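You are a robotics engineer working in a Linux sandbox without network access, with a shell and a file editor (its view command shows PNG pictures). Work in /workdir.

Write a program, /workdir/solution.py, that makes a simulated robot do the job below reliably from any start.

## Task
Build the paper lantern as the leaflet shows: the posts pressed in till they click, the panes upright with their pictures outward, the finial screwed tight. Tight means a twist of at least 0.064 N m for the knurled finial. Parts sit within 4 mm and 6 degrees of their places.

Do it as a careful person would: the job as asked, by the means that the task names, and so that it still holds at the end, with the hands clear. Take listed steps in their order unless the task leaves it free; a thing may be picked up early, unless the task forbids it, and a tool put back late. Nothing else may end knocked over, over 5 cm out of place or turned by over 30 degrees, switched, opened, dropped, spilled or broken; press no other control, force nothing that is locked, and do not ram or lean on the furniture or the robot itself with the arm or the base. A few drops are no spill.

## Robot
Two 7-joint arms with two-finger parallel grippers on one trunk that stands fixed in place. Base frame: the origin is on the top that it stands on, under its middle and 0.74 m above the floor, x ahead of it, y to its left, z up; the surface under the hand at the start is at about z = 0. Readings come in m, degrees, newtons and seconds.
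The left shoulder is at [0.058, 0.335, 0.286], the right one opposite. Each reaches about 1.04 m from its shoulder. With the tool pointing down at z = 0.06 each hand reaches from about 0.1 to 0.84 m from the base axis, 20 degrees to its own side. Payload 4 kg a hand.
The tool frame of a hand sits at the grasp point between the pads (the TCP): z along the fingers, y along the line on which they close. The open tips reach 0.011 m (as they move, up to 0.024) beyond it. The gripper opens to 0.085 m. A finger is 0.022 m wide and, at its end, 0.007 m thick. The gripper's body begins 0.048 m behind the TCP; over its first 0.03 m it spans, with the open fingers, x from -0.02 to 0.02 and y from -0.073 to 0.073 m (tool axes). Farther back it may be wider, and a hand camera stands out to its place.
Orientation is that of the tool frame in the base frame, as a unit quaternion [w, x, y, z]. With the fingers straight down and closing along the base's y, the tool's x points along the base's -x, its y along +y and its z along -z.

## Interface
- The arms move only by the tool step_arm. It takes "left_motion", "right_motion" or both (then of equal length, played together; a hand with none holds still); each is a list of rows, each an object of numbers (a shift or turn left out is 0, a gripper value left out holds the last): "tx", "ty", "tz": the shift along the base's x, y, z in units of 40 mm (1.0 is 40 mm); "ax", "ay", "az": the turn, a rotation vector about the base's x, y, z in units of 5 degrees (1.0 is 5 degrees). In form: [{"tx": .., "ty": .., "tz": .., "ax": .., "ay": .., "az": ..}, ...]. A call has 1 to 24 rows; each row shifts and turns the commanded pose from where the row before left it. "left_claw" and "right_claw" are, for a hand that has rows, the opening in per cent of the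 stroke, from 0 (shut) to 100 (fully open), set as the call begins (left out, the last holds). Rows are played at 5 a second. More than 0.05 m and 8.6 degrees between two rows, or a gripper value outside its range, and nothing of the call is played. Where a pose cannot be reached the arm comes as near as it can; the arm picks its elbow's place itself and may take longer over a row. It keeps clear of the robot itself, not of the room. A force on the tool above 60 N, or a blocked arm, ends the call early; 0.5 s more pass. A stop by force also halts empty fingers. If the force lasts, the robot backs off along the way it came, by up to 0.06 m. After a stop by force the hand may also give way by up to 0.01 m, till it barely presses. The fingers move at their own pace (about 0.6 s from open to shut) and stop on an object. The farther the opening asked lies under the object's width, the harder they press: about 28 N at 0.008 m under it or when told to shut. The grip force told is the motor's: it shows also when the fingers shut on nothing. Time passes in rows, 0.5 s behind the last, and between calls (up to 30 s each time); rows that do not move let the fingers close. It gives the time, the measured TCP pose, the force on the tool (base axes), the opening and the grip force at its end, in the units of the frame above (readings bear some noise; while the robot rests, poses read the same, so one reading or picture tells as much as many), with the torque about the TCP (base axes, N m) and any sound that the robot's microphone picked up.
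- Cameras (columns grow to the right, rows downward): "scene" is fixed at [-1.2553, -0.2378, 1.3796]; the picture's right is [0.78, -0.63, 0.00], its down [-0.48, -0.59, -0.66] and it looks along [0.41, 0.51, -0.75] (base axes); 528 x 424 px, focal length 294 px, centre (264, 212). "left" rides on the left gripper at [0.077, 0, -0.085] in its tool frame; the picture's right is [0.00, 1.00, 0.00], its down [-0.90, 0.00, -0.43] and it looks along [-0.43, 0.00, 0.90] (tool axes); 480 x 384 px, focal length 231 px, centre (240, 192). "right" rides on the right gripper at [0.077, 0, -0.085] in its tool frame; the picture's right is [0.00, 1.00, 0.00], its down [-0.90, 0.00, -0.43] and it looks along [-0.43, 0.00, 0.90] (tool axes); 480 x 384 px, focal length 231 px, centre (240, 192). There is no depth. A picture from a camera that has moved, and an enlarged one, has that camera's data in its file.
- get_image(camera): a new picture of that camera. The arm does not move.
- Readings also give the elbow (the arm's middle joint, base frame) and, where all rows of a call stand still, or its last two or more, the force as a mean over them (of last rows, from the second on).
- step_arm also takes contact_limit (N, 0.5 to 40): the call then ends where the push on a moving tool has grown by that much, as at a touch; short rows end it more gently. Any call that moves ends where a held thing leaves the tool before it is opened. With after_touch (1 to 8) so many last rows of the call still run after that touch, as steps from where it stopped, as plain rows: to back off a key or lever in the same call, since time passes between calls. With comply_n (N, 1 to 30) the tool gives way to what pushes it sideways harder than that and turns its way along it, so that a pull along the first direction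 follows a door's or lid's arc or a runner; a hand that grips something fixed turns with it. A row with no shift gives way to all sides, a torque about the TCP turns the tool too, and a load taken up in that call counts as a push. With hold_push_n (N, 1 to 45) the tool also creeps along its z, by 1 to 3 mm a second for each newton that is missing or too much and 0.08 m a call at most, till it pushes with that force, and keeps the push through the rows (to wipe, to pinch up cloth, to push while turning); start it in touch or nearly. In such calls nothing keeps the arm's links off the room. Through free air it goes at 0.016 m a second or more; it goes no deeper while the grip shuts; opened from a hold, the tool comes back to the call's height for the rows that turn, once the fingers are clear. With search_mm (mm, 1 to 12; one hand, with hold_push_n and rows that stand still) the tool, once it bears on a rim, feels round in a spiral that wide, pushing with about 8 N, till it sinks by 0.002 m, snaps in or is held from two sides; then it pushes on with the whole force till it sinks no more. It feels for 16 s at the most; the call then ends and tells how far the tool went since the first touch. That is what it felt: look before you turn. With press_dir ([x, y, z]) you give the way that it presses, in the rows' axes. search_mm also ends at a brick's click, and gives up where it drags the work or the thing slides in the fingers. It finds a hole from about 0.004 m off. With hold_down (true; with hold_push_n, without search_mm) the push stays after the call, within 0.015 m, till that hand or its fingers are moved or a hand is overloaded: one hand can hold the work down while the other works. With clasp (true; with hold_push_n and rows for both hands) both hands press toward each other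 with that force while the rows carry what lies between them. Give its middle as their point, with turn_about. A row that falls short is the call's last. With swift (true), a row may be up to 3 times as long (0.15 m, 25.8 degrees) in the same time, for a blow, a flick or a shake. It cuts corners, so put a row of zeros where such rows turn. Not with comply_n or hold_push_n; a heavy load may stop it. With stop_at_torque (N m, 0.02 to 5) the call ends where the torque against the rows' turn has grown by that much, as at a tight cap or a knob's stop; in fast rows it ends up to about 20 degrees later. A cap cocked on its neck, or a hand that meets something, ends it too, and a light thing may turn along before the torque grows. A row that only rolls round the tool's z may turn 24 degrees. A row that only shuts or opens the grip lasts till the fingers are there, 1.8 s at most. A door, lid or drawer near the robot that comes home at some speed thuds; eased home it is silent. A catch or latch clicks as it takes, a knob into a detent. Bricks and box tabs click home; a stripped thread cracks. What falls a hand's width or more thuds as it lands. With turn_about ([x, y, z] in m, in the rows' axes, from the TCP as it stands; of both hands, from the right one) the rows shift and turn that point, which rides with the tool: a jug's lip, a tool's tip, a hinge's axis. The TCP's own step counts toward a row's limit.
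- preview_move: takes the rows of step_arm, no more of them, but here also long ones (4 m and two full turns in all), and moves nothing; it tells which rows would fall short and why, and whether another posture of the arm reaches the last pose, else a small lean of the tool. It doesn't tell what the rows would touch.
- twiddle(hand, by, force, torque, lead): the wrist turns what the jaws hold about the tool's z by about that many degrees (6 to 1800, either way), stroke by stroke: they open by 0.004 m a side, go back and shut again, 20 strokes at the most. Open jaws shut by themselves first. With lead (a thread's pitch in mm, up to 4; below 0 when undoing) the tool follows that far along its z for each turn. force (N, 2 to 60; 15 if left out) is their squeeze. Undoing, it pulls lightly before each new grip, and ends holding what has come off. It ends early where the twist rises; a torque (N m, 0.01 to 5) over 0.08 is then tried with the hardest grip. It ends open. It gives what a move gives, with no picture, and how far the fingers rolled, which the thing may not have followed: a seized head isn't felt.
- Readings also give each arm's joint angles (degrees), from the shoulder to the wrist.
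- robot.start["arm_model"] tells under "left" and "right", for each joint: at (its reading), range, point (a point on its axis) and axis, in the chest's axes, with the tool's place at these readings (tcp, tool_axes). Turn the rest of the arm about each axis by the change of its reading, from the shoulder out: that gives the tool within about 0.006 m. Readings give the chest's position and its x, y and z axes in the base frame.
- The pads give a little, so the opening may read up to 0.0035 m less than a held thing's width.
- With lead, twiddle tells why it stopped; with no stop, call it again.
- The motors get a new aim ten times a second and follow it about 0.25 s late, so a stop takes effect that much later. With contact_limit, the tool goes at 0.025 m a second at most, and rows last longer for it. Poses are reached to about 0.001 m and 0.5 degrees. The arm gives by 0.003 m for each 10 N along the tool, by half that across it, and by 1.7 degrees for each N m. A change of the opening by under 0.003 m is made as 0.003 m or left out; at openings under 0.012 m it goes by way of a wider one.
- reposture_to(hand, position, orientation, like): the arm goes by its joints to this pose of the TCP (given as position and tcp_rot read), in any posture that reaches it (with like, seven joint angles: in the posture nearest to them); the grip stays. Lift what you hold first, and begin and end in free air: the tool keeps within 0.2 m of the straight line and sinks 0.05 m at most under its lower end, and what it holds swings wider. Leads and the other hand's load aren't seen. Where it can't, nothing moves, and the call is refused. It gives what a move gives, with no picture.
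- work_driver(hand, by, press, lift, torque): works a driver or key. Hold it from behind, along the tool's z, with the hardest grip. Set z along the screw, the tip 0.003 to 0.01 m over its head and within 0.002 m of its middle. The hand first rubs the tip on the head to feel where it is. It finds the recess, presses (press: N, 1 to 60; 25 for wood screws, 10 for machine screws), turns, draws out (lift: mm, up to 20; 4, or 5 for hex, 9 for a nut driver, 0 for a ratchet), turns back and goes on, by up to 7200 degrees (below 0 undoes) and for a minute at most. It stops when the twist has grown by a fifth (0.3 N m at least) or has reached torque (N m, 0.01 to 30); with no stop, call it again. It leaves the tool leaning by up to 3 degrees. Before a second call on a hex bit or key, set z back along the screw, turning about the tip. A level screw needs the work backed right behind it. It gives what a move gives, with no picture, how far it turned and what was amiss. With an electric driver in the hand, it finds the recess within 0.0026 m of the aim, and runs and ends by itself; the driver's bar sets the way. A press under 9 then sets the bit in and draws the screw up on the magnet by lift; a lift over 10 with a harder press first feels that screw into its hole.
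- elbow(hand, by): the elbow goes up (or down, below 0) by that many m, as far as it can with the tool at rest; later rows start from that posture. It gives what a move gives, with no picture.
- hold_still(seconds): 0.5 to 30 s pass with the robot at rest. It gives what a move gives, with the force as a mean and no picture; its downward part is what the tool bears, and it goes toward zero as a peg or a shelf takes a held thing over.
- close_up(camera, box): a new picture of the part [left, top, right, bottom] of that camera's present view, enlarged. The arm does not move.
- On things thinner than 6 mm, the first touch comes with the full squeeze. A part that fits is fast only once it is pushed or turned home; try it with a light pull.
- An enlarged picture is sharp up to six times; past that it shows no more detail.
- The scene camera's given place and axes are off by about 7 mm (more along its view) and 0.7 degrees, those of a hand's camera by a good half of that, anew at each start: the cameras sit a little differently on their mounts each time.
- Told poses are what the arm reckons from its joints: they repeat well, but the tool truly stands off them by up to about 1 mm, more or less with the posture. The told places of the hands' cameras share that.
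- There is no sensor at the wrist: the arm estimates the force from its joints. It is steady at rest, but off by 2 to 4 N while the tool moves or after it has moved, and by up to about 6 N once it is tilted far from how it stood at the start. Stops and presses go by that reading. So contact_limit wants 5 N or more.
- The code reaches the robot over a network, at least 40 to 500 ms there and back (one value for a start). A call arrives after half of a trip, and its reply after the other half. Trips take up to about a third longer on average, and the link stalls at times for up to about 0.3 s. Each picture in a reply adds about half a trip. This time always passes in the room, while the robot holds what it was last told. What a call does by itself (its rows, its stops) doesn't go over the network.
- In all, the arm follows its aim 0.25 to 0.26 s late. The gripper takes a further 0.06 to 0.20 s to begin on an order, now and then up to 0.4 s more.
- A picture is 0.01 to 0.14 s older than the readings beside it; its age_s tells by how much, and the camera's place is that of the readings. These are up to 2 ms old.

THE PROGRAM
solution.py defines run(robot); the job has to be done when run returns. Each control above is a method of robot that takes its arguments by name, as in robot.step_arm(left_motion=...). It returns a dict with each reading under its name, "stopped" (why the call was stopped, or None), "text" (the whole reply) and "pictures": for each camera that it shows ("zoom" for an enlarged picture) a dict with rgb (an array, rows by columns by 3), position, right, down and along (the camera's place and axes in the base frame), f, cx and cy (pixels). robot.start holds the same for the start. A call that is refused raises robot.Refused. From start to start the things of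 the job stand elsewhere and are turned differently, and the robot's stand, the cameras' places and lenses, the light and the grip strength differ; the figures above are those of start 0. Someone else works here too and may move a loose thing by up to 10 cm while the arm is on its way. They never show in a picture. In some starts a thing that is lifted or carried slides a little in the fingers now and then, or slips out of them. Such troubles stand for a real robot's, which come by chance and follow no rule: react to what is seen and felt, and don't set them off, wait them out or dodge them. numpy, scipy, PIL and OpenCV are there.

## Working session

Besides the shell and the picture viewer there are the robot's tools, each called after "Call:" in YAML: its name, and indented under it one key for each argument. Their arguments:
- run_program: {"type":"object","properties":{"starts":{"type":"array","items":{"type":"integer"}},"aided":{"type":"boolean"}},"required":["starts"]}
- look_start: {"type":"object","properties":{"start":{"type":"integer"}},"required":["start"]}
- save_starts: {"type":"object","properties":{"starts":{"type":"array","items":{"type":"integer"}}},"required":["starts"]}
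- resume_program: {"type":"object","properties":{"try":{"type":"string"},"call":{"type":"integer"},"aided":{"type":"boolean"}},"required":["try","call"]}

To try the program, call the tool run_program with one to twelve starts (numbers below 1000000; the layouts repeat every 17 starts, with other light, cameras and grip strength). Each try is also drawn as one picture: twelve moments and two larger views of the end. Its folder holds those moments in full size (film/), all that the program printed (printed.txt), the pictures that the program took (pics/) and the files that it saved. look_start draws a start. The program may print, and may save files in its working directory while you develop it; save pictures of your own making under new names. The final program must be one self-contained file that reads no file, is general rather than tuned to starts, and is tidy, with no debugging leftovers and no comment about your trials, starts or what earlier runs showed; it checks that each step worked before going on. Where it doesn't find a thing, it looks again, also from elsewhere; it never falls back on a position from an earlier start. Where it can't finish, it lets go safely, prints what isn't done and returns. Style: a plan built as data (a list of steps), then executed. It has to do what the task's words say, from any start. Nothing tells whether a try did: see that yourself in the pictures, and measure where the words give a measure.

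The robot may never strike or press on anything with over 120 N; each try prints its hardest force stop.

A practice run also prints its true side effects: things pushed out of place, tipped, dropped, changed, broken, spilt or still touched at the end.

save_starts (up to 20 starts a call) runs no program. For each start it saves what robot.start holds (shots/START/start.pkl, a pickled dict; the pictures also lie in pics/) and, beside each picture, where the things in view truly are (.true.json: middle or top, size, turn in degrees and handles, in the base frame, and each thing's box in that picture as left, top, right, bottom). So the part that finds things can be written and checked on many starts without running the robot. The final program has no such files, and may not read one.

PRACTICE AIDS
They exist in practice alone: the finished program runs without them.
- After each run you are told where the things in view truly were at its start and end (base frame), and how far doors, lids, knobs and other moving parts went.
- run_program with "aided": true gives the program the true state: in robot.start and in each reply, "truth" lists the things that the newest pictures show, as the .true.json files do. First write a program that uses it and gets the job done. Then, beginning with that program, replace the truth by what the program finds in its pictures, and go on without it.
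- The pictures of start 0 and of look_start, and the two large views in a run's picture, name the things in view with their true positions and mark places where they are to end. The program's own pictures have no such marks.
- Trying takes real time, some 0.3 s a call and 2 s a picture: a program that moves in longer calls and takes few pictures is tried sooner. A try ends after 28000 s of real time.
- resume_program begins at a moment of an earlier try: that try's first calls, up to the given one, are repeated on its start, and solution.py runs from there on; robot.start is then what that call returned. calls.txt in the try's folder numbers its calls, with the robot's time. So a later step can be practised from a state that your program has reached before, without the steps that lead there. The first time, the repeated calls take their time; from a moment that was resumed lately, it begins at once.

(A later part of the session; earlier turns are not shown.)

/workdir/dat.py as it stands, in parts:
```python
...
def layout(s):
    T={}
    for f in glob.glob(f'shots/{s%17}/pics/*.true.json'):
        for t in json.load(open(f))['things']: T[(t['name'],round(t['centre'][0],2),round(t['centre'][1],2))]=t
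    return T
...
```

```bash
cd /workdir && cat src/50_job.py
```

```text
# ---------------------------------------------------------------- the job

HOVER = 0.07
RELEASE = 0.014
SEAT_TOLERANCE = (3 * MM, 4.5)
TIGHT = 0.1


class Job(Workplace):
    """Takes the parts and fits them to the lantern."""

    def __init__(self, robot):
        super().__init__(robot)
        self.clicked = set()

    # ------------------------------------------------------------ taking a part

    def open_width(self, part):
        return part.width + 0.022

    def unease(self, hand, pose):
        """The price of a tool pose for the arm; infinite where it cannot be reached."""
        strain = max(hand.strain(pose), hand.strain(raised(pose, 0.1)))
        reach, _, roll, _ = hand.posture(pose)
        tilt = angle_between(pose[:3, 2], -UP)
        if strain > 0.92 or tilt > 92:
            return math.inf
        return strain + ((reach - 0.43) / 0.3) ** 2 + (roll / 400) ** 2 + tilt / 90 + (tilt / 60) ** 2

    def crowding(self, poses, openings, obstacles):
        """The price of tool poses for their nearness to obstacles; infinite where they touch."""
        least = math.inf
        for pose, opening in itertools.product(poses, openings):
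            anywhere, body = clearance(pose, opening, obstacles)
            if anywhere < 0:
                return math.inf
            least = min(least, body)
        return max(0.0, 1.0 - least / 0.015)

    def grasp_plans(self, part, places, most_lean):
        """Hands, grasps and places for taking a part and putting it there, the easiest first.

        The costly check for room is made only for the plans that get to the head of the queue.
        """
        source, grasps = part.world, list(part.grasps(most_lean))
        there = self.known(part) + self.rig.stand + [self.terrain]
        queue = []
        for (h, hand), (g, (grasp, price)) in itertools.product(enumerate(self.rig.hands), enumerate(grasps)):
            price += self.unease(hand, source @ grasp)
            if price < math.inf and abs((source @ grasp)[2, 1]) < 0.35:
                queue += [(price + self.unease(hand, place @ grasp) + gap(source, place)[1] / 900, 0, h, g, p)
                          for p, place in enumerate(places)]

        @functools.cache
        def at_source(g):
            pose = source @ grasps[g][0]
            poses = [pose, pose @ shift(z=-0.03), pose @ shift(z=-HOVER), raised(pose, 0.04), raised(pose, 0.1)]
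            return self.crowding(poses, (part.width + 5 * MM, self.open_width(part)), there + [part])

        def at_place(g, p):
            poses = [raised(places[p] @ grasps[g][0], height) for height in (0, 0.03, 0.07, 0.12)]
            return self.crowding(poses, (part.width + 5 * MM, part.width + RELEASE),
                                 there + [fixed(part.name, part.solids, places[p])])

        heapq.heapify(queue)
        while queue and queue[0][0] < math.inf:
            price, checks, h, g, p = heapq.heappop(queue)
            if checks == 2:
                yield self.rig.hands[h], grasps[g][0], places[p]
            else:
                heapq.heappush(queue, (price + (at_place(g, p) if checks else at_source(g)), checks + 1, h, g, p))

    def hover_over(self, part, places, most_lean):
        """Brings a hand over a part by the easiest plan that its arm can see through."""
        tries = collections.Counter()
        for hand, grasp, place in self.grasp_plans(part, places, most_lean):
            kind = hand, grasp[:3, :3].tobytes()
            tries[kind] += 1
            if tries[kind] > 3:
                continue
            if len(tries) > 10:
                break
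            taking, putting = part.world @ grasp, place @ grasp
            self.park(self.rig.other(hand))
            onward = [taking, raised(taking, 0.08), raised(putting, 0.08), putting]
            if self.travel(hand, taking @ shift(z=-HOVER), self.open_width(part), onward):
                return hand, grasp, place
        raise NoGrasp(f"no hand can take the {part.name} where it is")

    def refind(self, part):
        """Looks for a part again: first on the lantern or in the rack that it belongs to."""
        if part.carrier is self.base:
            self.find_lantern()
            if self.seen_in_place(part, self.close_views(part)):
                return
        for parts, rack, slots in self.racks():
            if part in parts:
                self.read_rack(parts, rack, slots)
                if part.carrier is rack:
                    return
        part.forget()
        self.locate(part)

    def recheck(self, hand, part):
        """How far the hand's camera finds a part from where it was thought to be."""
        expected = part.pose
        view = hand.look(part.extent, 1.15 + 0.015 / part.radius)
        if self.refine(part, [view], self.looseness(part), 10 * MM) < GOOD_FIT:
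            part.pose = expected
            return math.inf
        return gap(expected, part.pose)[0]

    def approach(self, part, places, most_lean=90):
        """Brings the open fingers around a part; gives the hand, the grasp and the place."""
        if part.pose is None:
            self.refind(part)
        for _ in range(5):
            hand, grasp, place = self.hover_over(part, places(), most_lean)
            miss = self.recheck(hand, part)
            if miss < 8 * MM:
                goal = part.world @ grasp
                hand.move(goal @ shift(z=-0.045), step=0.02)
                if hand.feel(goal, step=5 * MM, force=9.0):
                    miss = math.inf
                else:
                    hand.home_in(goal, [0, 0, 0.01], 0.8 * MM)
                    miss = self.recheck(hand, part)
                if miss < 5 * MM:
                    return hand, grasp, place
                hand.move(goal @ shift(z=-HOVER), step=0.02)
            if miss == math.inf:
                self.refind(part)
        raise Trouble(f"the fingers do not get around the {part.name}")

    def take(self, part, places):
        """Picks a part up; gives the place, of those that are alike, that suits the grasp."""
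        hand, grasp, place = self.approach(part, places)
        hand.set_opening(0.0)
        if not hand.holds(part):
            hand.set_opening(self.open_width(part))
            hand.move(hand.aim @ shift(z=-HOVER), step=0.02)
            part.forget()
            raise Trouble(f"the fingers missed the {part.name}")
        part.pose, part.carrier, hand.held = inverse(grasp), hand, part
        # A part that leans in its slot is set straight as it is drawn out.
        now = hand.aim @ part.pose
        straight = moved(now, spin=np.degrees(np.cross(now[:3, 2], UP))) if now[2, 2] > 0.99 else now
        hand.move(*(raised(straight, height) @ grasp for height in (4 * MM, 0.03)), step=0.01)
        return place

    def standing_places(self, part):
        return [shift(*spot) @ turn(z=angle) for spot in self.free_spots(part) for angle in ROUND]

    def lying_places(self, part):
        """Poses for a part on the free table from which a slanted hand takes it most easily."""
        others = self.known(part) + self.rig.stand + [self.terrain]
        height, depth = part.holds[min(1, len(part.holds) - 1)]
        grasps = [shift(z=height) @ pointing_down(heading, lean) @ shift(z=depth - tip_reach(part.width))
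                  for heading, lean in ((180, 45), (0, -45))]

        def price(place):
            return min(self.unease(hand, place @ grasp) + self.crowding([raised(place @ grasp, 5 * MM)], [STROKE], others)
                       for hand in self.rig.hands for grasp in grasps)

        return sorted((place @ part.rests[1] for place in self.standing_places(part)), key=price)[:8]

    def set_down(self, hand, place):
        self.must_travel(hand, raised(place, 0.04) @ inverse(hand.held.pose))
        self.lower(hand, raised(place, -1.5 * MM), force=10.0)
        self.let_go(hand, place, None)

    def put_away(self, hand):
        """Sets the held part down on a free spot of the table."""
        part = hand.held
        places = self.standing_places(part) + self.lying_places(part)
        others = self.known(part) + self.rig.stand + [self.terrain]

        def price(place):
            tool = place @ inverse(part.pose)
            return self.unease(hand, tool) + self.crowding([raised(tool, 3 * MM)], [hand.opening], others)

        if min(map(price, places), default=math.inf) == math.inf:
            raise Trouble(f"there is no free spot for the {part.name}")
        self.set_down(hand, min(places, key=price))

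    def rearrange(self, part):
        """Takes a part to a free spot: standing if it has a flat foot and a hand can do it, else lying."""
        try:
            place = self.take(part, lambda: [] if part in self.posts else self.standing_places(part))
        except NoGrasp:
            place = self.take(part, lambda: self.lying_places(part))
        self.set_down(part.carrier, place)
        if not self.inspect(part):
            self.locate(part)

    # ------------------------------------------------------------ lining it up

    def anchor(self):
        """The frame that the next part is fitted to, and the things that show where it is."""
        if self.roof.carrier is self.base:
            return self.roof, [self.roof]
        return self.base, [self.base] + [post for post in self.posts if post.carrier is self.base]

    def find_lantern(self):
        """Finds the lantern after it has been moved."""
        before = self.base.pose
        self.locate(self.base)
        self.base.pose = min((self.base.pose @ turn(z=angle) for angle in SQUARE), key=lambda pose: gap(before, pose)[1])

    def watch(self, hand, points):
        """The other hand's view of some points, from the side of this hand's camera."""
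        observer = self.rig.other(hand)
        sideways = azimuth(hand.pose[:3, 1])

        def worth(vantage):
            seen, heading, pose = vantage
            return (seen + 0.6 * abs(math.cos(math.radians(heading - sideways)))
                    + 0.3 * (gap(observer.pose, pose)[0] < 0.02))

        vantages = self.vantages(observer, points, (0.38, 0.46), (-30, -15), [hand.held])
        for _, _, pose in sorted(vantages, key=worth, reverse=True)[:5]:
            if gap(observer.pose, pose)[0] < 0.02 or self.travel(observer, pose, STROKE):
                return [observer.look(points, 1.2)]
        return []

    def surroundings(self, part, place):
        """The points that a picture of a part over its place should hold."""
        seat = apply(self.base.world @ place, part.corners)
        level = max(seat[:, 2].min(), min(seat[:, 2].max(), part.extent[:, 2].min() - 0.015))
        rim = apply(self.base.world @ place, block(*(np.abs(part.corners[:, :2]).max(0) / MM + 22), 1).corners)
        return np.vstack([part.extent, rim * [1, 1, 0] + level * UP])

    def measure(self, hand, views):
        """Fits the held part and the lantern to the views, of which the first is the hand's own."""
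        part, (anchor, marks) = hand.held, self.anchor()
        unknowns = [Unknown(self.base, (2, 2, 0.5, 0.1, 0.1, 0.7), shift(*anchor.middle))]
        unknowns += [Unknown(view, (1, 1, 1, 0.1, 0.1, 0.1), roam=2) for view in views[1:]]
        unknowns += [Unknown(part, (3, 0.5, 3, 0.4, 3, 0.5), np.eye(4), roam=1.3)]
        support = fit(views, [part, *marks], unknowns, self.known(), 12 * MM)
        return support[part], max(support[mark] for mark in marks)

    def line_up(self, hand, place, entry):
        """Brings the held part over its place, which it enters at a height, and measures both."""
        part = hand.held

        def above(height):
            return raised(self.base.world @ place, height) @ inverse(part.pose)

        top = max(thing.extent[:, 2].max() for thing in [self.base, *self.load(self.base)])
        high = max(top + 0.025 - place[2, 3], entry + 0.025)
        for _ in range(4):
            self.must_travel(hand, above(high))
            anchor, marks = self.anchor()
            view = hand.look(np.vstack([anchor.extent, part.extent]))
            unknown = Unknown(self.base, (3, 3, 0, 0, 0, 1.5))
            if max(fit([view], marks, [unknown], self.known(), 10 * MM).values()) > GOOD_FIT:
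                break
            unknown.set(np.zeros(6))
            self.find_lantern()
        for _ in range(3):
            goal = above(entry + 0.015)
            if hand.feel(goal, step=5 * MM, force=8.0):
                raise Trouble(f"the {part.name} met something on its way down")
            hand.play([STILL])
            points = self.surroundings(part, place)
            views = [hand.look(points)] + self.watch(hand, points)
            if min(self.measure(hand, views)) < GOOD_FIT:
                raise Trouble(f"the {part.name} and its place are not seen clearly")
            distance, angle = gap(hand.pose, above(entry + 0.015))
            if distance < 5 * MM and angle < 3:
                return

    def steer(self, hand, goal, tolerance):
        """Moves the held part's foot exactly to a pose."""
        hand.resync()
        tool = goal @ inverse(hand.held.pose)
        hand.move(tool, step=5 * MM)
        hand.home_in(tool, hand.held.pose[:3, 3], tolerance)

    def lower(self, hand, *goals, step=3 * MM, force=6.0):
        """Leads the held part through poses until it touches something."""
        return hand.feel(*(goal @ inverse(hand.held.pose) for goal in goals), step=step, force=force)

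    def height_over(self, part, seat):
        return part.world[2, 3] - seat[2, 3]

    # ------------------------------------------------------------ seating it

    def seat_post(self, hand, seat):
        part, clicks = hand.held, self.rig.clicks
        self.steer(hand, raised(seat, 14.5 * MM), 0.5 * MM)
        self.lower(hand, raised(seat, -1 * MM))
        for force, options in ((8, {}), (12, {"search_mm": 3})):
            if self.rig.clicks == clicks and self.height_over(part, seat) > 8 * MM:
                hand.press(force, **options)
        if self.rig.clicks == clicks:
            if self.height_over(part, seat) > 7 * MM:
                raise Trouble("the post does not find its socket")
            hand.press(20, rows=8)
        if self.rig.clicks > clicks:
            self.clicked.add(part)

    def push_home(self, post):
        """Presses on a post's top with the shut fingers, for more force than a grip can pass on."""
        top = apply(post.world, [0, 0, post.corners[:, 2].max()])
        hand, clicks = min(self.rig.hands, key=lambda hand: np.linalg.norm(hand.pose[:3, 3] - top)), self.rig.clicks
        goal = shift(*top) @ pointing_down(azimuth(hand.pose[:3, 1]) - 90) @ shift(z=-tip_reach(0.0))
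        self.must_travel(hand, raised(goal, 0.04))
        hand.move(raised(goal, 0.015), step=0.02, opening=0.0)
        hand.feel(raised(goal, -2 * MM))
        for force in (30, 38, 45):
            if self.rig.clicks == clicks:
                hand.press(force, rows=8)
        if self.rig.clicks > clicks:
            self.clicked.add(post)
        hand.move(raised(goal, 0.05), step=0.02)

    def seat_plainly(self, hand, seat, entry):
        """Sets a part down into or onto its seat."""
        part = hand.held
        self.steer(hand, raised(seat, entry + 3 * MM), 0.6 * MM)
        self.lower(hand, raised(seat, -2 * MM), step=2 * MM, force=5.0)
        if self.height_over(part, seat) > 0.5 * entry:
            hand.press(6)
        if self.height_over(part, seat) > 0.6 * entry:
            raise Trouble(f"the {part.name} rests on the rim of its seat")

    def seat_pane(self, hand, seat):
        """Dips one corner of the pane into its groove, leans it in there, and lowers the rest."""
        part = hand.held
        corner = shift(y=part.corners[:, 1].max())

        def slanted(sideways, height):
            return seat @ shift(y=sideways * MM, z=height * MM) @ corner @ turn(x=-4) @ inverse(corner)

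        self.steer(hand, slanted(-1.2, 110), 0.5 * MM)
        way = [slanted(-1.2, 101.5), slanted(1.0, 101.5), slanted(0.8, 95), raised(seat, 85 * MM)]
        if not self.lower(hand, *way, step=2 * MM, force=7.0):
            self.lower(hand, raised(seat, -2 * MM), step=5 * MM, force=8.0)
        if 2 * MM < self.height_over(part, seat) < 90 * MM:
            hand.press(6, rows=10)
        if self.height_over(part, seat) > 3 * MM:
            raise Trouble(f"the {part.name} sticks in the grooves")

    def seat_finial(self, hand, seat):
        """Feels the top of the stud with the finial's rim, then finds where it sinks below that."""
        def height(x, y):
            goal = moved(seat, (turn(z=azimuth(hand.pose[:3, 1])) @ [y, x, 0, 0])[:3] * MM)
            if self.height_over(hand.held, goal) < 5 * MM:
                hand.move(raised(hand.aim, 4 * MM), step=2 * MM)
            self.steer(hand, raised(goal, 7 * MM), 0.4 * MM)
            self.lower(hand, raised(goal, -4 * MM), step=2 * MM, force=5.0)
            hand.press(6, rows=6)
            return hand.pose[2, 3]

        stud = height(0, 7)
        if not any(height(x, y) < stud - 1.5 * MM for x, y in ((0, 0), (2, 0), (-2, 0), (0, 2), (0, -2))):
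            raise Trouble("the finial does not go onto its stud")

    def let_go(self, hand, seat, carrier):
        """Leaves the held part on the lantern or the table and draws the fingers clear of it."""
        part, hand.held = hand.held, None
        part.pose, part.carrier = seat, None
        part.attach(carrier)
        hand.set_opening(part.width + RELEASE)
        hand.resync()
        lowest = apply(hand.pose, gripper_dots(round(hand.opening / MM))[0])[:, 2].min()
        hand.move(raised(hand.aim, max(part.extent[:, 2].max() + 0.03 - lowest, 0.05)), step=0.015)

    def close_views(self, part):
        return self.tour(self.nearest_hand(part.middle), [part], (0.3, 0.3), (-25, -10))

    def seen_in_place(self, part, views):
        """Fits a part on the lantern to the views; tells whether they show it."""
        marks = [self.base] + [post for post in self.posts if post.carrier is self.base and post is not part]
        unknowns = [Unknown(self.base, (1.5, 1.5, 0.5, 0.1, 0.1, 0.7))]
        unknowns += [Unknown(view, (1, 1, 1, 0.1, 0.1, 0.1)) for view in views[1:]]
        unknowns += [Unknown(part, (1.5, 1.5, 2, 1.5, 1.5, 0 if part.period == 1 else 2))]
        if views and fit(views, [part, *marks], unknowns, self.known(), 8 * MM)[part] > GOOD_FIT:
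            return True
        for unknown in unknowns:
            unknown.set(np.zeros(6))
        return False

    def confirm(self, part, place):
        """Checks by eye that a part sits in its place; in doubt from two more sides."""
        def sits(views):
            part.pose = place
            if not self.seen_in_place(part, views):
                return None
            distance, angle = gap(part.pose, place)
            return distance < SEAT_TOLERANCE[0] and angle < SEAT_TOLERANCE[1]

        points = np.vstack([part.extent, self.surroundings(part, place)])
        hands = sorted(self.rig.hands, key=lambda hand: np.linalg.norm(hand.pose[:3, 3] - part.middle))
        verdict = sits([hand.look(points, 1.25) for hand in hands]) or sits(self.close_views(part))
        if verdict is None:
            self.find_lantern()
            verdict = sits(self.close_views(part))
        if not verdict:
            part.forget() if verdict is None else part.attach(None)
            raise Trouble(f"the {part.name} does not sit in its place")

    def install(self, part, place, entry, seat):
        """Takes a part, lines it up, seats it in its own way and lets go of it."""
        turns = (0,) if part.period == 180 else part.headings

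        def places():
            return [self.base.world @ place @ turn(z=angle) for angle in turns]

        slipped, part.slipped = part.slipped, False
        if slipped and np.linalg.norm((part.last_seen - places()[0][:3, 3])[:2]) < 0.015:
            # It may have dropped right into its place; the look that follows will tell.
            part.pose, part.carrier = place, self.base
            return
        if isinstance(part.carrier, Hand):
            chosen = min(places(), key=lambda p: self.unease(part.carrier, p @ inverse(part.pose))
                         + gap(p, part.world)[1] / 200)
        else:
            try:
                chosen = self.take(part, places)
            except NoGrasp:
                self.rearrange(part)
                chosen = self.take(part, places)
        hand, chosen = part.carrier, inverse(self.base.world) @ chosen
        self.line_up(hand, chosen, entry)
        seat(hand, self.base.world @ chosen)
        self.let_go(hand, self.base.world @ chosen, self.base)

    def put_in_place(self, part, place, entry, seat=None):
        if part.carrier is not self.base:
            self.install(part, place, entry, seat or functools.partial(self.seat_plainly, entry=entry))
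        self.confirm(part, place)

    # ------------------------------------------------------------ the steps

    def read_posts(self):
        self.read_rack(*self.racks()[0])

    def read_panes(self):
        self.read_rack(*self.racks()[1])

    def stand_finial_up(self):
        if isinstance(self.finial.carrier, Hand):
            self.put_away(self.finial.carrier)
        if self.finial.pose is None or not self.inspect(self.finial):
            self.locate(self.finial)
        for _ in range(4):
            if not self.finial.upright:
                self.rearrange(self.finial)
        if not self.finial.upright:
            raise Trouble("the finial does not stay standing")

    def fit_post(self, index):
        post = self.posts[index]
        if post.carrier is not self.base:
            self.install(post, SOCKETS[index], 12 * MM, self.seat_post)
        if post not in self.clicked:
            self.confirm(post, SOCKETS[index] @ shift(z=1 * MM))
            self.push_home(post)
        if post not in self.clicked:
            raise Trouble("the post has not clicked")
        post.pose = SOCKETS[index]

    def fit_tea_light(self):
        self.put_in_place(self.tea_light, TEA_LIGHT_PLACE, 6 * MM)

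    def fit_pane(self, picture, side):
        self.put_in_place(self.panes[picture], PANE_PLACES[side], 107 * MM, self.seat_pane)

    def fit_roof(self):
        self.put_in_place(self.roof, ROOF_PLACE, 8 * MM)
        # From above, the lantern is now to be told by its roof.
        self.base.solids.append(placed(self.roof.solids[0], self.roof.pose))
        self.base.paint = self.roof.paint

    def fit_finial(self):
        self.put_in_place(self.finial, self.roof.pose @ FINIAL_LOOSE, 3 * MM, self.seat_finial)

    def tighten_finial(self):
        finial = self.finial
        if finial.carrier is not self.base:
            self.fit_finial()
        hand, _, _ = self.approach(finial, lambda: [finial.world], 0)
        stops = []
        while len(stops) < 12 and stops[-2:] != [True, True]:
            reply = self.rig.call("twiddle", hand=hand.name, by=60 if any(stops[-1:]) else 360,
                                  lead=1.0, force=15, torque=TIGHT)
            stops.append("torque asked" in str(reply["stopped"]))
        hand.resync()
        hand.move(raised(hand.aim, 0.06), step=0.015)
        self.confirm(finial, self.roof.pose @ FINIAL_HOME)
        if stops[-2:] != [True, True]:
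            raise Trouble("the finial does not get tight")

    def stand_clear(self):
        for hand in self.rig.hands:
            self.park(hand)

    def recover(self):
        """After trouble: forgets a part that has slipped out, and lifts the hands into free air."""
        for hand in self.rig.hands:
            hand.resync()
            if hand.held and not hand.holds(hand.held):
                hand.held.forget()
                hand.held.slipped, hand.held = True, None
            lowest = (hand.held.extent if hand.held else hand.pose[None, :3, 3] - 0.025 * UP)[:, 2].min()
            if lowest < 0.16:
                hand.move(raised(hand.aim, 0.16 - lowest), step=0.015)

    def give_up(self):
        """Sets down what the hands hold and takes them away."""
        self.recover()
        for hand in self.rig.hands:
            if hand.held:
                self.put_away(hand)
        self.stand_clear()


PLAN = [
    ("finding the parts", Job.take_stock),
    ("calibrating the left camera", Job.calibrate, "left"),
    ("calibrating the right camera", Job.calibrate, "right"),
    ("finding the posts", Job.read_posts),
    ("standing the finial up", Job.stand_finial_up),
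    *((f"pressing in post {index + 1}", Job.fit_post, index) for index in range(4)),
    ("setting in the tea light", Job.fit_tea_light),
    ("finding the panes", Job.read_panes),
    ("sliding in the house pane", Job.fit_pane, "house", "back"),
    ("sliding in the moon pane", Job.fit_pane, "moon", "left"),
    ("sliding in the tree pane", Job.fit_pane, "tree", "right"),
    ("sliding in the star pane", Job.fit_pane, "star", "front"),
    ("putting on the roof", Job.fit_roof),
    ("putting on the finial", Job.fit_finial),
    ("screwing the finial tight", Job.tighten_finial),
    ("standing clear", Job.stand_clear),
]
ATTEMPTS = 5


def carry_out(job, name, action, *arguments):
    """Tries a step until it works; tells whether it did."""
    for attempt in range(ATTEMPTS):
        try:
            if attempt:
                job.recover()
            action(job, *arguments)
            return True
        except Trouble as trouble:
            print(f"{name}: {trouble}")
    return False


def run(robot):
    job = Job(robot)
    for index, step in enumerate(PLAN):
        if not carry_out(job, *step):
            carry_out(job, "letting go", Job.give_up)
            print("Not done:", "; ".join(name for name, *_ in PLAN[index:]))
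            return
    print("The lantern is built.")
```

```bash
cd /workdir && cat devtail.py build.sh ed.py dat.py lg.sh lc.sh tr.py tile.py off.py; ls runs | tail -20; ls my | head -80
```

```text
# ================= development logging (not part of the final program)
import pickle as _pk, os as _os, time as _time, traceback as _tb
_LOG=open('log.txt','w'); _J=[None]; _N=[0]; _TR={}
def _p(*a): print(*a,file=_LOG,flush=True)
def _ps(T): return '(%.1f %.1f %.1f|y%.1f t%.1f)'%(*(T[:3,3]*1000),azimuth(T[:3,0]),angle_between(T[:3,2],UP))
def _t(): return 't%.0f'%_J[0].rig.reply['time'] if _J[0] else ''
class _Proxy:
    def __init__(s,r): s._r=r; s.start=r.start; s.Refused=r.Refused; s.n=0
    def __getattr__(s,k):
        f=getattr(s._r,k)
        def g(**a):
            s.n+=1
            r=f(**a)
            for t in r.get('truth') or []: _TR.setdefault(t['name'],{})[s.n]=_TR.get(t['name'],{}).get(s.n,[])+[t]
            if k=='preview_move':
                if 'fall short' in r['text']: _p('      #%d preview:'%s.n,r['text'].replace('\n',' ').replace(' (1 is at the shoulder)','').replace('hand would fall short','')[:110])
            elif k not in('get_image','close_up'):
                h='left' if 'left_motion' in a or a.get('hand')=='left' else 'right'
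                extra=' | '.join(l for l in r['text'].split('\n') if not l.startswith(('left','right','chest','truth','time')))
                opt={k_:(round(v,1) if isinstance(v,float) else v) for k_,v in a.items() if 'motion' not in k_ and k_!='press_dir'}
                _p('      #%d t%.1f %s %s n%d %s P%s F%s w%.1f J%s %s'%(s.n,r['time'],k[:4],h[0],len(a.get(h+'_motion',[])),opt or '',np.round(np.array(r[h+'_position'])*1000,1).tolist(),r[h+'_wrist_force'],r[h+'_grip_width']*1000,','.join('%.0f'%v for v in r[h+'_joint angles']),extra[:420]))
            return r
        return g
def _draw(view,things,others):
    im=view.rgb[...,::-1].astype(np.uint8).copy()
    for t in things:
        o=Outline(view,t,[u for u in dict.fromkeys([*things,*others]) if u is not t],3*MM)
        if o.count:
            for p,w in zip(o.pixels,o.match(.4*MM)[1]):
                x,y=np.rint(p).astype(int); im[y:y+2,x:x+2]=(0,255,0) if w>.2 else (255,0,255)
    return cv2.rotate(im,cv2.ROTATE_180)
def _plain(f): return None if f is None else f.world
_fit=fit
def fit(views,things,unknowns,others=(),reach=6*MM,slack=.8*MM):
    _N[0]+=1; t0=_time.process_time()
    _os.makedirs('fits',exist_ok=True)
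    sup=_fit(views,things,unknowns,others,reach,slack)
    _p('   fit%03d %s'%(_N[0],_t()),' '.join('%s %.2f %s'%(t.name,sup[t],_ps(t.world) if i==0 else '') for i,t in enumerate(things)),'|',' '.join('%s%s'%(getattr(u.frame,'name',type(u.frame).__name__)[:5],(u.value*u.spread).round(1).tolist()) for u in unknowns if u.spread.max()>.45).replace(', ',',').replace('-0.0','0').replace('0.0','0'),'cpu%.1f'%(_time.process_time()-t0))
    try: cv2.imwrite('fits/%03d.jpg'%_N[0],np.hstack([_draw(v,things,others) for v in views[:4]]),[1,92])
    except Exception as e: _p('draw failed',e)
    return sup
_search=search
def search(views,thing,rest,centre,radius,others):
    r=_search(views,thing,rest,centre,radius,others); _p('   search',thing.name,_ps(r[0]),'%.2f'%r[1]); return r
_carry=carry_out
def carry_out(job,name,action,*a):
    _J[0]=job; _p('STEP',name,_t(),'call',job.rig.robot.n)
    st={}
    for i,t in enumerate([job.base,job.leaflet,job.post_rack,job.pane_rack,*job.parts]):
        st[i]=(t.pose,None if t.carrier is None else t.carrier.name)
    _pk.dump(dict(things=st,hands=[(h.lens.pose,h.table_tint,h.mount) for h in job.rig.hands],start={k:v for k,v in job.rig.robot.start.items() if k=='arm_model'},call=job.rig.robot.n),open('state_%02d.pkl'%([s[0] for s in _PLAN]+['letting go']).index(name),'wb'))
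    return _carry(job,name,action,*a)
_PLAN=list(PLAN)
_cg=Job.grasp_plans
def _choose(self,part,places,*a):
    for r in _cg(self,part,places,*a):
        _p('   grasp',part.name,r[0].name,'pick',_ps(part.world@r[1]),'strain %.2f'%r[0].strain(part.world@r[1]),'place',_ps(r[2]@r[1]),'strain %.2f'%r[0].strain(r[2]@r[1])); yield r
Job.grasp_plans=_choose
_hi=Hand.home_in
def _home(self,goal,point,tol):
    m0=apply(goal,point)-apply(self.pose,point); _hi(self,goal,point,tol)
    _p('   home_in',(m0*1000).round(1),'->',((apply(goal,point)-apply(self.pose,point))*1000).round(1),'ang %.2f'%gap(goal,self.pose)[1])
Hand.home_in=_home
_ch=Terrain.chart
def _chart(self,views,things):
    _ch(self,views,things)
    im=np.dstack([self.bare*160,self.clutter*200+self.bare*90,np.minimum(self.height*800,255)]).astype(np.uint8)
    for t in things+_J[0].rig.stand: im[t.distance(self.grid+.012*UP)<0]=255
    cv2.imwrite('terrain.png',cv2.resize(im.transpose(1,0,2)[::-1,::-1],None,fx=2,fy=2,interpolation=0))
Terrain.chart=_chart
_ti=Trouble.__init__
def _tinit(self,*a): Exception.__init__(self,*a); _p('   TROUBLE',_t(),*a)
Trouble.__init__=_tinit
_run=run
def run(robot):
    try: _run(_Proxy(robot))
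    finally:
        _p('END',_t()); _pk.dump(_TR,open('truth.pkl','wb'))
#!/bin/bash
# build.sh [final]
cd /workdir
if [ "$1" = final ]; then cat src/*.py > solution.py; else cat src/*.py devtail.py $@ > solution.py; fi
python3 -c "import ast;ast.parse(open('solution.py').read())" && (python3 -m pyflakes solution.py 2>/dev/null | head); wc -l solution.py
def sub(f,a,b,n=1):
    s=open(f).read(); assert s.count(a)>=1,(f,a)
    if n==1: assert s.count(a)==1,(f,a,s.count(a))
    open(f,'w').write(s.replace(a,b))
H,S,V,A,W,J=['src/%s.py'%n for n in('00_head','10_shapes','20_sight','30_hand','40_scene','50_job')]
import pickle,glob,json,numpy as np
def layout(s):
    T={}
    for f in glob.glob(f'shots/{s%17}/pics/*.true.json'):
        for t in json.load(open(f))['things']: T[(t['name'],round(t['centre'][0],2),round(t['centre'][1],2))]=t
    return T
def survey(s):
    d=pickle.load(open(sorted(glob.glob(f'runs/*_start{s}/survey.pkl'))[-1],'rb'))
    T={}
    for r in d['rec']+[d['start']]:
        for t in r['truth']:
            if not any(u['name']==t['name'] and np.linalg.norm(np.subtract(u['centre'],t['centre']))<.005 for u in T.values()): T[len(T)]=t
    return d,list(T.values())
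#!/bin/bash
# lg.sh run_start [from-pattern] [lines] : log without call lines
f=runs/$1/log.txt
if [ -n "$2" ]; then awk -v p="$2" 'index($0,p){f=1} f' $f; else cat $f; fi | grep -v '^      #' | cut -c1-${W:-170} | head -${3:-60}
#!/bin/bash
f=runs/$1/log.txt
awk -v p="$2" 'index($0,p){f=1} f' $f | cut -c1-${W:-190} | head -${3:-40}
import pickle,sys
# tr.py run name [from to]
T=pickle.load(open('runs/%s/truth.pkl'%sys.argv[1],'rb'))
a,b=(int(sys.argv[3]),int(sys.argv[4])) if len(sys.argv)>3 else (0,9999)
for name in T:
    if sys.argv[2] in name:
        last=None
        for n,ts in sorted(T[name].items()):
            s=' ; '.join('%s y%.0f t%.0f'%([round(v*1000) for v in t['centre']],t['yaw'],t['tilt']) for t in ts)
            if a<=n<=b and s!=last: print(name,'#%d'%n,s)
            last=s
import cv2,numpy as np,sys
# tile.py run:fit[:view] ... -> my/a.png (3 tiles a row)
T=[]
for a in sys.argv[1:]:
    p=a.split(':'); im=cv2.imread('runs/%s/fits/%03d.jpg'%(p[0],int(p[1]))) if len(p)>1 else cv2.imread(a)
    if im.shape[0]!=384: im=cv2.resize(im,(480,384))
    ts=[im[:,i:i+480] for i in range(0,im.shape[1],480)]
    T+=[ts[int(p[2])]] if len(p)>2 else ts
n=3 if len(T)!=4 else 2
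T+=[0*T[0]]*(-len(T)%n if len(T)>n else 0)
cv2.imwrite('my/a.png',np.vstack([np.hstack(T[i:i+n]) for i in range(0,len(T),n)]))
# offline access to the pictures of runs
from dv import *
import json,os,re
def picture(f):
    d=json.load(open(f[:-4]+'.json')); d['rgb']=cv2.imread(f)[...,::-1]; return d
class Run:
    def __init__(s,name):
        s.dir='runs/'+name; s.name=name
        s.state=pickle.load(open(sorted(glob.glob(s.dir+'/state_*.pkl'))[-1],'rb'))
        s.truth=pickle.load(open(s.dir+'/truth.pkl','rb'))
        ns=[int(l.split()[0]) for l in open(s.dir+'/calls.txt') if 'get_image' in l or 'close_up' in l]
        fs=sorted((f for f in glob.glob(s.dir+'/pics/*.png') if not os.path.basename(f).startswith('000')),key=lambda f:int(os.path.basename(f).split('_')[0]))
        s.pic=dict(zip(ns,fs)); s.w={}; w={'l':(85.,None),'r':(85.,None)}
        for l in open(s.dir+'/log.txt'):
            m=re.match(r'\s+#(\d+) t\S+ \w+ (\w) .* P(\[.*?\]) .* w([-\d.]+) J',l)
            if m: w=dict(w); w[m[2]]=(float(m[4]),np.array(eval(m[3]))*MM); s.w[int(m[1])]=w
    def view(s,n):
        p=picture(s.pic[n]); w=s.w[max(k for k in s.w if k<n)]
        h=int(np.argmin([9 if w[k][1] is None else abs(np.linalg.norm(w[k][1]-p['position'])-.115) for k in 'lr']))
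        lens,tint_,mount=s.state['hands'][h]; opening=max(0,w['lr'[h]][0]*MM)
        tool=told_camera(p)@inverse(mount)
        v=View(p,Frame(lens),[fixed('g',gripper(opening),tool)],tint_); v.tool=tool; v.h=h; v.n=n; v.opening=opening; return v
    def at(s,name,n):
        T=s.truth.get(name,{}); k=[k for k in T if k<=n]
        return T[max(k)] if k else []
016_start121
016_start123
016_start127
016_start130
016_start132
016_start134
017_start136
017_start137
017_start138
017_start140
017_start142
017_start147
017_start149
017_start151
019_start137
019_start138
019_start142
019_start147
019_start149
019_start151
1.txt
2.txt
S.pkl
a.png
b.png
m0.png
m1.png
m2.png
s_f.png
s_r.png
s_t.png
shape_f.pkl
shape_r.pkl
shape_t.pkl
src_016
src_017
x_fin.py
```

```bash
cd /workdir && cat dv.py; W=200 ./lg.sh 019_start138 'STEP finding the panes' 70
```

```text
# offline helpers
import glob,pickle,numpy as np,cv2,time
exec(''.join(open(f).read() for f in sorted(glob.glob('src/[0-2]*.py'))))
import dat
def tool(reply,h):
    w,x,y,z=reply[h+'_tcp_rot']; T=shift(*reply[h+'_position']); T[:3,:3]=Rotation.from_quat([x,y,z,w]).as_matrix(); return T
def parts(reply):
    out=[make_mast()]
    for h,s in(('left',1),('right',-1)):
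        T=tool(reply,h); out.append(fixed('g',gripper(reply[h+'_grip_width']),T))
        e=np.array(reply[h+'_elbow']); w=apply(T,[0,0,-.3095]); sh=np.array([.06,s*.335,.286])
        out.append(fixed('a',[limb(np.array([.06,s*.33,0]),sh,.05),limb(sh,e,.05),limb(e,w,.048),limb(w,apply(T,[0,0,-.17]),.046)]))
    return out
def draw(view,things,others=(),k=1,rot=False):
    im=cv2.resize(view.rgb[...,::-1].astype(np.uint8),None,fx=k,fy=k,interpolation=cv2.INTER_CUBIC)
    for t in things:
        if t.pose is None: continue
        o=Outline(view,t,[u for u in list(things)+list(others) if u is not t and u.pose is not None],3*MM)
        if not o.count: continue
        m,tr=o.match(.4*MM)
        for p,w in zip(o.pixels,tr):
            q=np.rint((p+.5)*k-.5).astype(int); cv2.circle(im,(int(q[0]),int(q[1])),0 if k==1 else 1,(0,255,0) if w>.2 else (255,0,255),-1)
    return cv2.rotate(im,cv2.ROTATE_180) if rot else im
def sheet(ims,cols,name='my/a.png'):
    ims=list(ims)
    while len(ims)%cols: ims.append(np.zeros_like(ims[0]))
    cv2.imwrite(name,np.vstack([np.hstack(ims[i:i+cols]) for i in range(0,len(ims),cols)]))
def ps(T):
    return '(%.1f %.1f %.1f | yaw %.1f tilt %.1f)'%(*(T[:3,3]*1000),azimuth(T[:3,0]),angle_between(T[:3,2],UP))
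STEP finding the panes t456 call 260
   fit055 t468 pane rack 0.95 (281.3 275.0 0.2|y15.3 t0.0) | pane [3.6,2.0,0.2,0,0,-0.4] cpu0.0
   fit056 t473 house pane 0.97 (334.7 229.1 6.2|y14.9 t3.5) moon pane 0.77  tree pane 0.97  star pane 0.94  | house[-0.3,-0.3,0,-0.1,3.5,-0.4] moon [-1.4,0,-1.7,-0.1,4.2,0.6] tree [-1.5,0,-2.2,0.1,3.9
STEP sliding in the house pane t473 call 271
   grasp house pane left pick (340.5 230.9 106.0|y104.9 t176.5) strain 0.10 place (345.6 0.6 128.1|y-90.0 t179.8) strain 0.00
   fit057 t478 house pane 0.94 (333.0 228.7 6.2|y15.1 t4.3) | house[-1.0,0,0,0,0.7,0.2] cpu0.0
   home_in [-0.1 -0.6  0.1] -> [-0.1 -0.6  0.1] ang 0.23
   fit058 t482 house pane 0.93 (334.5 228.3 6.2|y15.1 t3.5) | house[0.7,-0.8,0,0,-0.7,0] cpu0.0
   fit059 t493 base 0.82 (300.9 0.3 1.9|y-0.0 t0.2) post 0.85  post 0.57  post 0.89  post 0.67  | base[-0.1,-0.6,0,0,0,-0.1] cpu0.1
   fit060 t505 house pane 0.89 (346.4 1.2 147.8|y179.9 t0.7) base 0.81  post 0.84  post 0.57  post 0.89  post 0.66  | base[-0.2,-0.1,-1.0,-0.1,0,0] View[0.5,-0.5,2.8,0,-0.2,-0.1] house[-1.3,0.2,2.1,0.
   home_in [ 0.  -1.1  0.3] -> [-0.1 -0.  -0.4] ang 0.34
   TROUBLE t521 the house pane sticks in the grooves
   fit061 t525 base 0.82 (300.6 0.4 0.9|y-0.0 t0.2) post 0.84  post 0.56  post 0.89  post 0.69  | base[-0.1,0.3,0,0,0,0] cpu0.1
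   fit062 t527 house pane 0.89 (345.3 -0.2 148.3|y180.0 t0.4) base 0.81  post 0.87  post 0.66  post 0.90  post 0.66  | base[-0.2,-0.2,-0.3,-0.1,0,0] View[0.5,-0.3,2.6,0,-0.2,-0.1] house[0.1,0.9,-0.1,0
   home_in [ 0.7 -0.  -0.1] -> [-0.1 -0.3 -0.1] ang 0.25
   TROUBLE t544 the house pane sticks in the grooves
   fit063 t548 base 0.83 (300.8 0.4 0.6|y-0.0 t0.1) post 0.86  post 0.47  post 0.90  post 0.67  | base[0.4,0.1,0,0,0,0] cpu0.1
   fit064 t550 house pane 0.91 (346.5 0.1 145.9|y180.0 t0.2) base 0.81  post 0.77  post 0.58  post 0.89  post 0.64  | base[-0.1,-0.1,0.3,0,0,-0.1] View[0.8,-0.2,0.2,0,-0.1,0] house[0,-0.1,3.3,-0.1,0.1
   home_in [0.3 1.4 0.1] -> [0.5 0.3 0. ] ang 0.42
   fit065 t569 house pane 0.93 (346.1 2.5 25.4|y179.9 t0.6) base 0.82  post 0.84  post 0.66  post 0.81  post 0.72  | base[-0.3,-0.1,0.1,0,0.1,0.1] View[0.1,-0.4,-1.4,0,-0.2,0] house[0.8,2.2,-1.6,-0.4,
STEP sliding in the moon pane t569 call 329
   grasp moon pane right pick (234.1 319.8 103.9|y104.7 t164.5) strain 0.00 place (297.8 45.4 126.6|y0.0 t165.0) strain 0.00
   fit066 t580 moon pane 0.90 (226.1 319.9 4.5|y15.2 t3.7) | moon [-0.8,-0.3,0,0,-0.5,-0.6] cpu0.0
   home_in [ 0.7  0.4 -0.3] -> [-0.5  0.1 -0.1] ang 0.19
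   fit067 t586 moon pane 0.91 (226.4 319.0 4.5|y15.2 t3.7) | moon [0.1,-1.0,0,0.1,0,0] cpu0.0
   fit068 t594 base 0.86 (301.2 0.9 1.0|y0.0 t0.1) post 0.40  post 0.68  post 0.53  post 0.79  | base[0.9,0.7,0,0,0,0] cpu0.1
   fit069 t600 moon pane 0.73 (303.9 45.9 150.1|y-89.8 t0.3) base 0.86  post 0.78  post 0.64  post 0.79  post 0.83  | base[0,0,0,0.1,-0.1,0] View[0.3,0,-0.2,-0.2,0,0.1] moon [3.1,0.5,-0.8,0.4,-0.3,-0.
   home_in [-0.8 -0.3 -0.3] -> [-0.8  0.  -0.1] ang 0.80
   TROUBLE t618 the moon pane sticks in the grooves
   fit070 t622 base 0.86 (301.0 1.5 1.1|y0.6 t0.1) post 0.50  post 0.68  post 0.47  post 0.78  | base[-0.3,0.5,0,0,0,0.6] cpu0.1
   fit071 t624 moon pane 0.75 (300.9 46.5 149.8|y-89.3 t0.4) base 0.87  post 0.75  post 0.61  post 0.73  post 0.81  | base[0,0,0,0,0,0] View[0.6,-0.3,0,-0.1,-0.1,0] moon [-1.1,1.3,-0.4,0.1,0.1,-0.1] c
   home_in [0.5 1.2 0.9] -> [ 0.1 -0.1  0.1] ang 0.45
   TROUBLE t639 the moon pane sticks in the grooves
   fit072 t642 base 0.83 (300.7 1.9 1.1|y0.4 t0.1) post 0.50  post 0.69  post 0.53  post 0.78  | base[-0.2,0.4,0,0,0,-0.2] cpu0.1
   fit073 t645 moon pane 0.72 (300.7 48.1 149.5|y-89.8 t0.4) base 0.86  post 0.73  post 0.64  post 0.76  post 0.82  | base[-0.1,0.2,0.1,0.1,0,0] View[0.1,-0.3,-0.1,-0.1,-0.1,0] moon [-0.1,0.1,0.2,0,-0
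   home_in [0.2 0.9 0.4] -> [0.2 0.4 0.3] ang 0.44
   TROUBLE t660 the moon pane sticks in the grooves
   fit074 t664 base 0.79 (301.0 1.9 1.1|y0.4 t0.2) post 0.32  post 0.68  post 0.50  post 0.78  | base[0.4,-0.2,0,0,0,0] cpu0.1
   fit075 t666 moon pane 0.72 (301.5 47.3 149.4|y-89.5 t0.3) base 0.86  post 0.73  post 0.62  post 0.75  post 0.80  | base[-0.5,-0.1,-0.1,0,0,0] View[0.3,-0.7,-0.1,-0.1,-0.1,0] moon [0.2,0,-0.3,0,-0.4
   home_in [ 0.5  1.1 -0.1] -> [-0.1  0.1 -0.1] ang 0.20
   TROUBLE t682 the moon pane sticks in the grooves
   fit076 t686 base 0.80 (300.6 2.1 1.0|y0.4 t0.2) post 0.38  post 0.67  post 0.57  post 0.80  | base[0.1,0.3,0,0,0,0] cpu0.1
   fit077 t688 moon pane 0.73 (301.6 47.2 149.0|y-89.5 t0.2) base 0.87  post 0.72  post 0.63  post 0.76  post 0.80  | base[0.1,-0.3,-0.1,0,0,-0.1] View[0.3,-0.9,-0.3,-0.1,-0.1,0] moon [0,0,-0.2,0,-0.1
   home_in [0.5 0.1 0. ] -> [-0.3 -0.1 -0.2] ang 0.41
   TROUBLE t705 the moon pane sticks in the grooves
STEP letting go t705 call 415
END t725
```

```bash
cd /workdir && W=200 ./lg.sh 019_start149 'STEP finding the panes' 70; cat o_lay.py; python3 -c "
import dat
for k,t in dat.layout(13).items(): print(t)"
```

```text
STEP finding the panes t434 call 259
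   fit057 t448 pane rack 0.92 (206.0 365.6 0.3|y162.9 t0.0) | pane [6.3,3.4,0.3,0,0,-1.2] cpu0.0
   fit058 t453 house pane 0.98 (226.6 298.5 6.3|y162.9 t3.5) moon pane 0.96  tree pane 0.90  star pane 0.96  | house[0.2,0.1,0,0.1,-3.5,0.1] moon [0.9,-0.3,-1.8,0,-3.6,0.4] tree [0.6,-0.3,-0.9,-0.2,-3
STEP sliding in the house pane t453 call 270
   grasp house pane right pick (231.7 294.4 105.7|y72.0 t164.7) strain 0.00 place (294.5 102.6 127.2|y-90.3 t164.9) strain 0.79
   fit059 t464 house pane 0.91 (227.3 298.8 6.2|y-16.7 t3.2) | house[-0.3,-0.5,0,0,0.3,0.4] cpu0.0
   home_in [0.3 0.3 0.7] -> [0.3 0.3 0.7] ang 0.34
   fit060 t468 house pane 0.93 (227.3 298.9 6.2|y-16.6 t3.2) | house[0,0,0,0,0,0.1] cpu0.0
   fit061 t479 base 0.84 (248.2 100.1 1.6|y-0.1 t0.1) post 0.48  post 0.63  post 0.87  post 0.78  | base[-1.1,-0.1,0,0,0,0.2] cpu0.1
   fit062 t485 house pane 0.94 (291.0 98.9 149.9|y-180.0 t0.9) base 0.83  post 0.68  post 0.80  post 0.92  post 0.81  | base[0.1,0.1,-0.1,0,0,-0.1] View[0,0.8,-0.2,0,0.2,0.3] house[0.2,1.1,-0.6,-0.4,0
   home_in [ 0.  -1.1  0.3] -> [-0.7  0.  -0.5] ang 0.27
   fit063 t504 house pane 0.91 (293.9 99.8 27.1|y179.9 t0.5) base 0.76  post 0.86  post 0.66  post 0.95  post 0.90  | base[0.4,-0.2,0.4,0,0,0.1] View[-0.7,0.5,0.6,0,0.1,0.3] house[0.2,0,-0.7,-0.4,-0.3
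STEP sliding in the moon pane t504 call 301
   grasp moon pane left pick (191.7 436.3 102.9|y75.3 t149.8) strain 0.00 place (253.9 145.0 126.4|y-0.2 t149.9) strain 0.00
   fit064 t517 moon pane 0.89 (183.0 433.3 4.5|y-17.7 t3.7) | moon [1.2,0.5,0,0,-0.1,-1.0] cpu0.0
   home_in [-0.   0.9  0.3] -> [-0.2  0.3 -0.2] ang 0.18
   fit065 t522 moon pane 0.85 (183.5 431.8 4.7|y-17.2 t3.5) | moon [-0.7,1.3,0.2,-0.1,0.2,0.5] cpu0.0
   fit066 t530 base 0.83 (250.0 98.6 1.8|y-0.6 t0.1) post 0.75  post 0.50  post 0.84  post 0.88  | base[1.3,-1.3,0,0,0,-0.5] cpu0.1
   fit067 t537 moon pane 0.96 (250.5 143.4 152.0|y-91.4 t0.3) base 0.86  post 0.79  post 0.51  post 0.93  post 0.88  | base[-0.1,-0.2,-0.4,-0.1,-0.1,0.1] View[0.5,-1.4,-0.6,0.1,0.1,-0.1] moon [-0.8,0.
   home_in [-0.1  0.1  0.3] -> [-0.1  0.1  0.3] ang 0.32
   fit068 t552 moon pane 0.91 (250.3 143.3 25.8|y-90.4 t0.5) base 0.83  post 0.86  post 0.83  post 0.90  post 0.91  | base[0.2,-0.2,-0.1,-0.1,-0.1,0] View[-0.7,-1.3,-0.7,0,0,-0.3] moon [0,0.1,-1.3,-0.
STEP sliding in the tree pane t552 call 329
   TROUBLE t552 no hand can take the tree pane where it is
   TROUBLE t552 no hand can take the tree pane where it is
   TROUBLE t552 no hand can take the tree pane where it is
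   TROUBLE t552 no hand can take the tree pane where it is
   TROUBLE t552 no hand can take the tree pane where it is
   TROUBLE t552 no hand can take the tree pane where it is
   TROUBLE t552 no hand can take the tree pane where it is
   TROUBLE t552 no hand can take the tree pane where it is
   TROUBLE t552 no hand can take the tree pane where it is
   TROUBLE t552 no hand can take the tree pane where it is
   TROUBLE t552 no hand can take the tree pane where it is
   TROUBLE t552 no hand can take the tree pane where it is
   TROUBLE t552 no hand can take the tree pane where it is
   TROUBLE t552 no hand can take the tree pane where it is
   TROUBLE t552 no hand can take the tree pane where it is
STEP letting go t552 call 329
END t564
import dat,numpy as np,cv2
ims=[]
for s in range(17):
    T=dat.layout(s)
    im=np.full((330,400,3),255,np.uint8)
    P=lambda x,y:(int(200-y*300),int(290-x*300))
    line=[]
    for k,t in sorted(T.items()):
        c=t['centre']; sz=t['size']; a=np.radians(t['yaw'])
        if abs(c[1])>.66 or c[0]>.9: continue
        R=np.array([[np.cos(a),-np.sin(a)],[np.sin(a),np.cos(a)]])
        hx,hy=sz[0]/2,sz[1]/2
        pts=np.array([P(*(np.array(c[:2])+R@[x*hx,y*hy])) for x,y in((1,1),(1,-1),(-1,-1),(-1,1))])
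        col=(0,0,255) if 'finial' in t['name'] else (0,128,0) if 'base' in t['name'] else (0,140,255) if 'roof' in t['name'] else (255,0,0) if 'tea' in t['name'] else (90,90,90)
        cv2.polylines(im,[pts],True,col,2 if 'finial' in t['name'] else 1)
        if 'finial' in t['name'] or 'base' in t['name']: line.append('%s %s yaw %s tilt %s'%(t['name'].split()[-1],c,t['yaw'],t['tilt']))
    for y in(.335,-.335,0): cv2.circle(im,P(.058 if y else 0,y),16,(0,0,0),1)
    cv2.putText(im,str(s),(5,20),0,.7,(0,0,0),2)
    ims.append(im); print(s,' | '.join(line))
ims.append(ims[0]*0)
cv2.imwrite('my/a.png',np.vstack([np.hstack(ims[i:i+6]) for i in range(0,18,6)]))
{'name': 'battery tea light', 'centre': [0.37, 0.046, 0.019], 'size': [0.038, 0.038, 0.038], 'yaw': -123.0, 'tilt': 0, 'foot_top_z': [0.0, 0.038], 'box': [0, 83, 16, 108]}
{'name': 'star pane', 'centre': [0.259, 0.411, 0.058], 'size': [0.079, 0.002, 0.104], 'yaw': -107.0, 'tilt': 3, 'foot_top_z': [0.006, 0.11], 'box': [184, 0, 241, 24]}
{'name': 'tree pane', 'centre': [0.154, 0.321, 0.058], 'size': [0.079, 0.002, 0.104], 'yaw': -107.0, 'tilt': 3, 'foot_top_z': [0.006, 0.11]}
{'name': 'house pane', 'centre': [0.231, 0.298, 0.058], 'size': [0.079, 0.002, 0.104], 'yaw': -107.0, 'tilt': 3, 'foot_top_z': [0.006, 0.11]}
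{'name': 'lantern roof', 'centre': [0.334, -0.174, 0.029], 'size': [0.124, 0.124, 0.057], 'yaw': -88.0, 'tilt': 0, 'foot_top_z': [0.0, 0.057]}
{'name': 'grooved post', 'centre': [0.157, -0.019, 0.069], 'size': [0.018, 0.018, 0.118], 'yaw': -118.0, 'tilt': 0, 'foot_top_z': [0.01, 0.128]}
{'name': 'grooved post', 'centre': [0.21, -0.047, 0.069], 'size': [0.018, 0.018, 0.118], 'yaw': -118.0, 'tilt': 0, 'foot_top_z': [0.01, 0.128]}
{'name': 'grooved post', 'centre': [0.129, -0.072, 0.069], 'size': [0.018, 0.018, 0.118], 'yaw': -118.0, 'tilt': 0, 'foot_top_z': [0.01, 0.128]}
{'name': 'grooved post', 'centre': [0.182, -0.1, 0.069], 'size': [0.018, 0.018, 0.118], 'yaw': -118.0, 'tilt': 0, 'foot_top_z': [0.01, 0.128]}
{'name': 'knurled finial', 'centre': [0.379, 0.119, 0.012], 'size': [0.024, 0.024, 0.032], 'yaw': -10.0, 'tilt': 90, 'foot_top_z': [0.0, 0.024], 'box': [32, 89, 52, 111]}
{'name': 'leaflet', 'centre': [0.554, 0.08, 0.133], 'size': [0.42, 0.193, 0.265], 'yaw': -90.0, 'tilt': 0, 'foot_top_z': [0.0, 0.265], 'box': [0, 146, 169, 326]}
{'name': 'folded pink t-shirt', 'centre': [0.489, 0.435, 0.031], 'size': [0.189, 0.229, 0.021], 'yaw': 91.0, 'tilt': 0, 'foot_top_z': [0.021, 0.042], 'box': [175, 101, 286, 220]}
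{'name': 'folded pink t-shirt', 'centre': [0.49, 0.443, 0.01], 'size': [0.189, 0.229, 0.021], 'yaw': 89.0, 'tilt': 0, 'foot_top_z': [-0.002, 0.022], 'box': [205, 104, 289, 187]}
{'name': 'lantern base', 'centre': [0.25, 0.1, 0.013], 'size': [0.132, 0.132, 0.026], 'yaw': -90.0, 'tilt': 0, 'foot_top_z': [0.0, 0.026], 'box': [0, 0, 61, 58]}
{'name': 'post rack', 'centre': [0.169, -0.06, 0.011], 'size': [0.104, 0.104, 0.022], 'yaw': -118.0, 'tilt': 0, 'foot_top_z': [0.0, 0.022]}
{'name': 'pane rack', 'centre': [0.206, 0.366, 0.011], 'size': [0.216, 0.116, 0.022], 'yaw': -107.0, 'tilt': 0, 'foot_top_z': [0.0, 0.022], 'box': [128, 0, 254, 41]}
```

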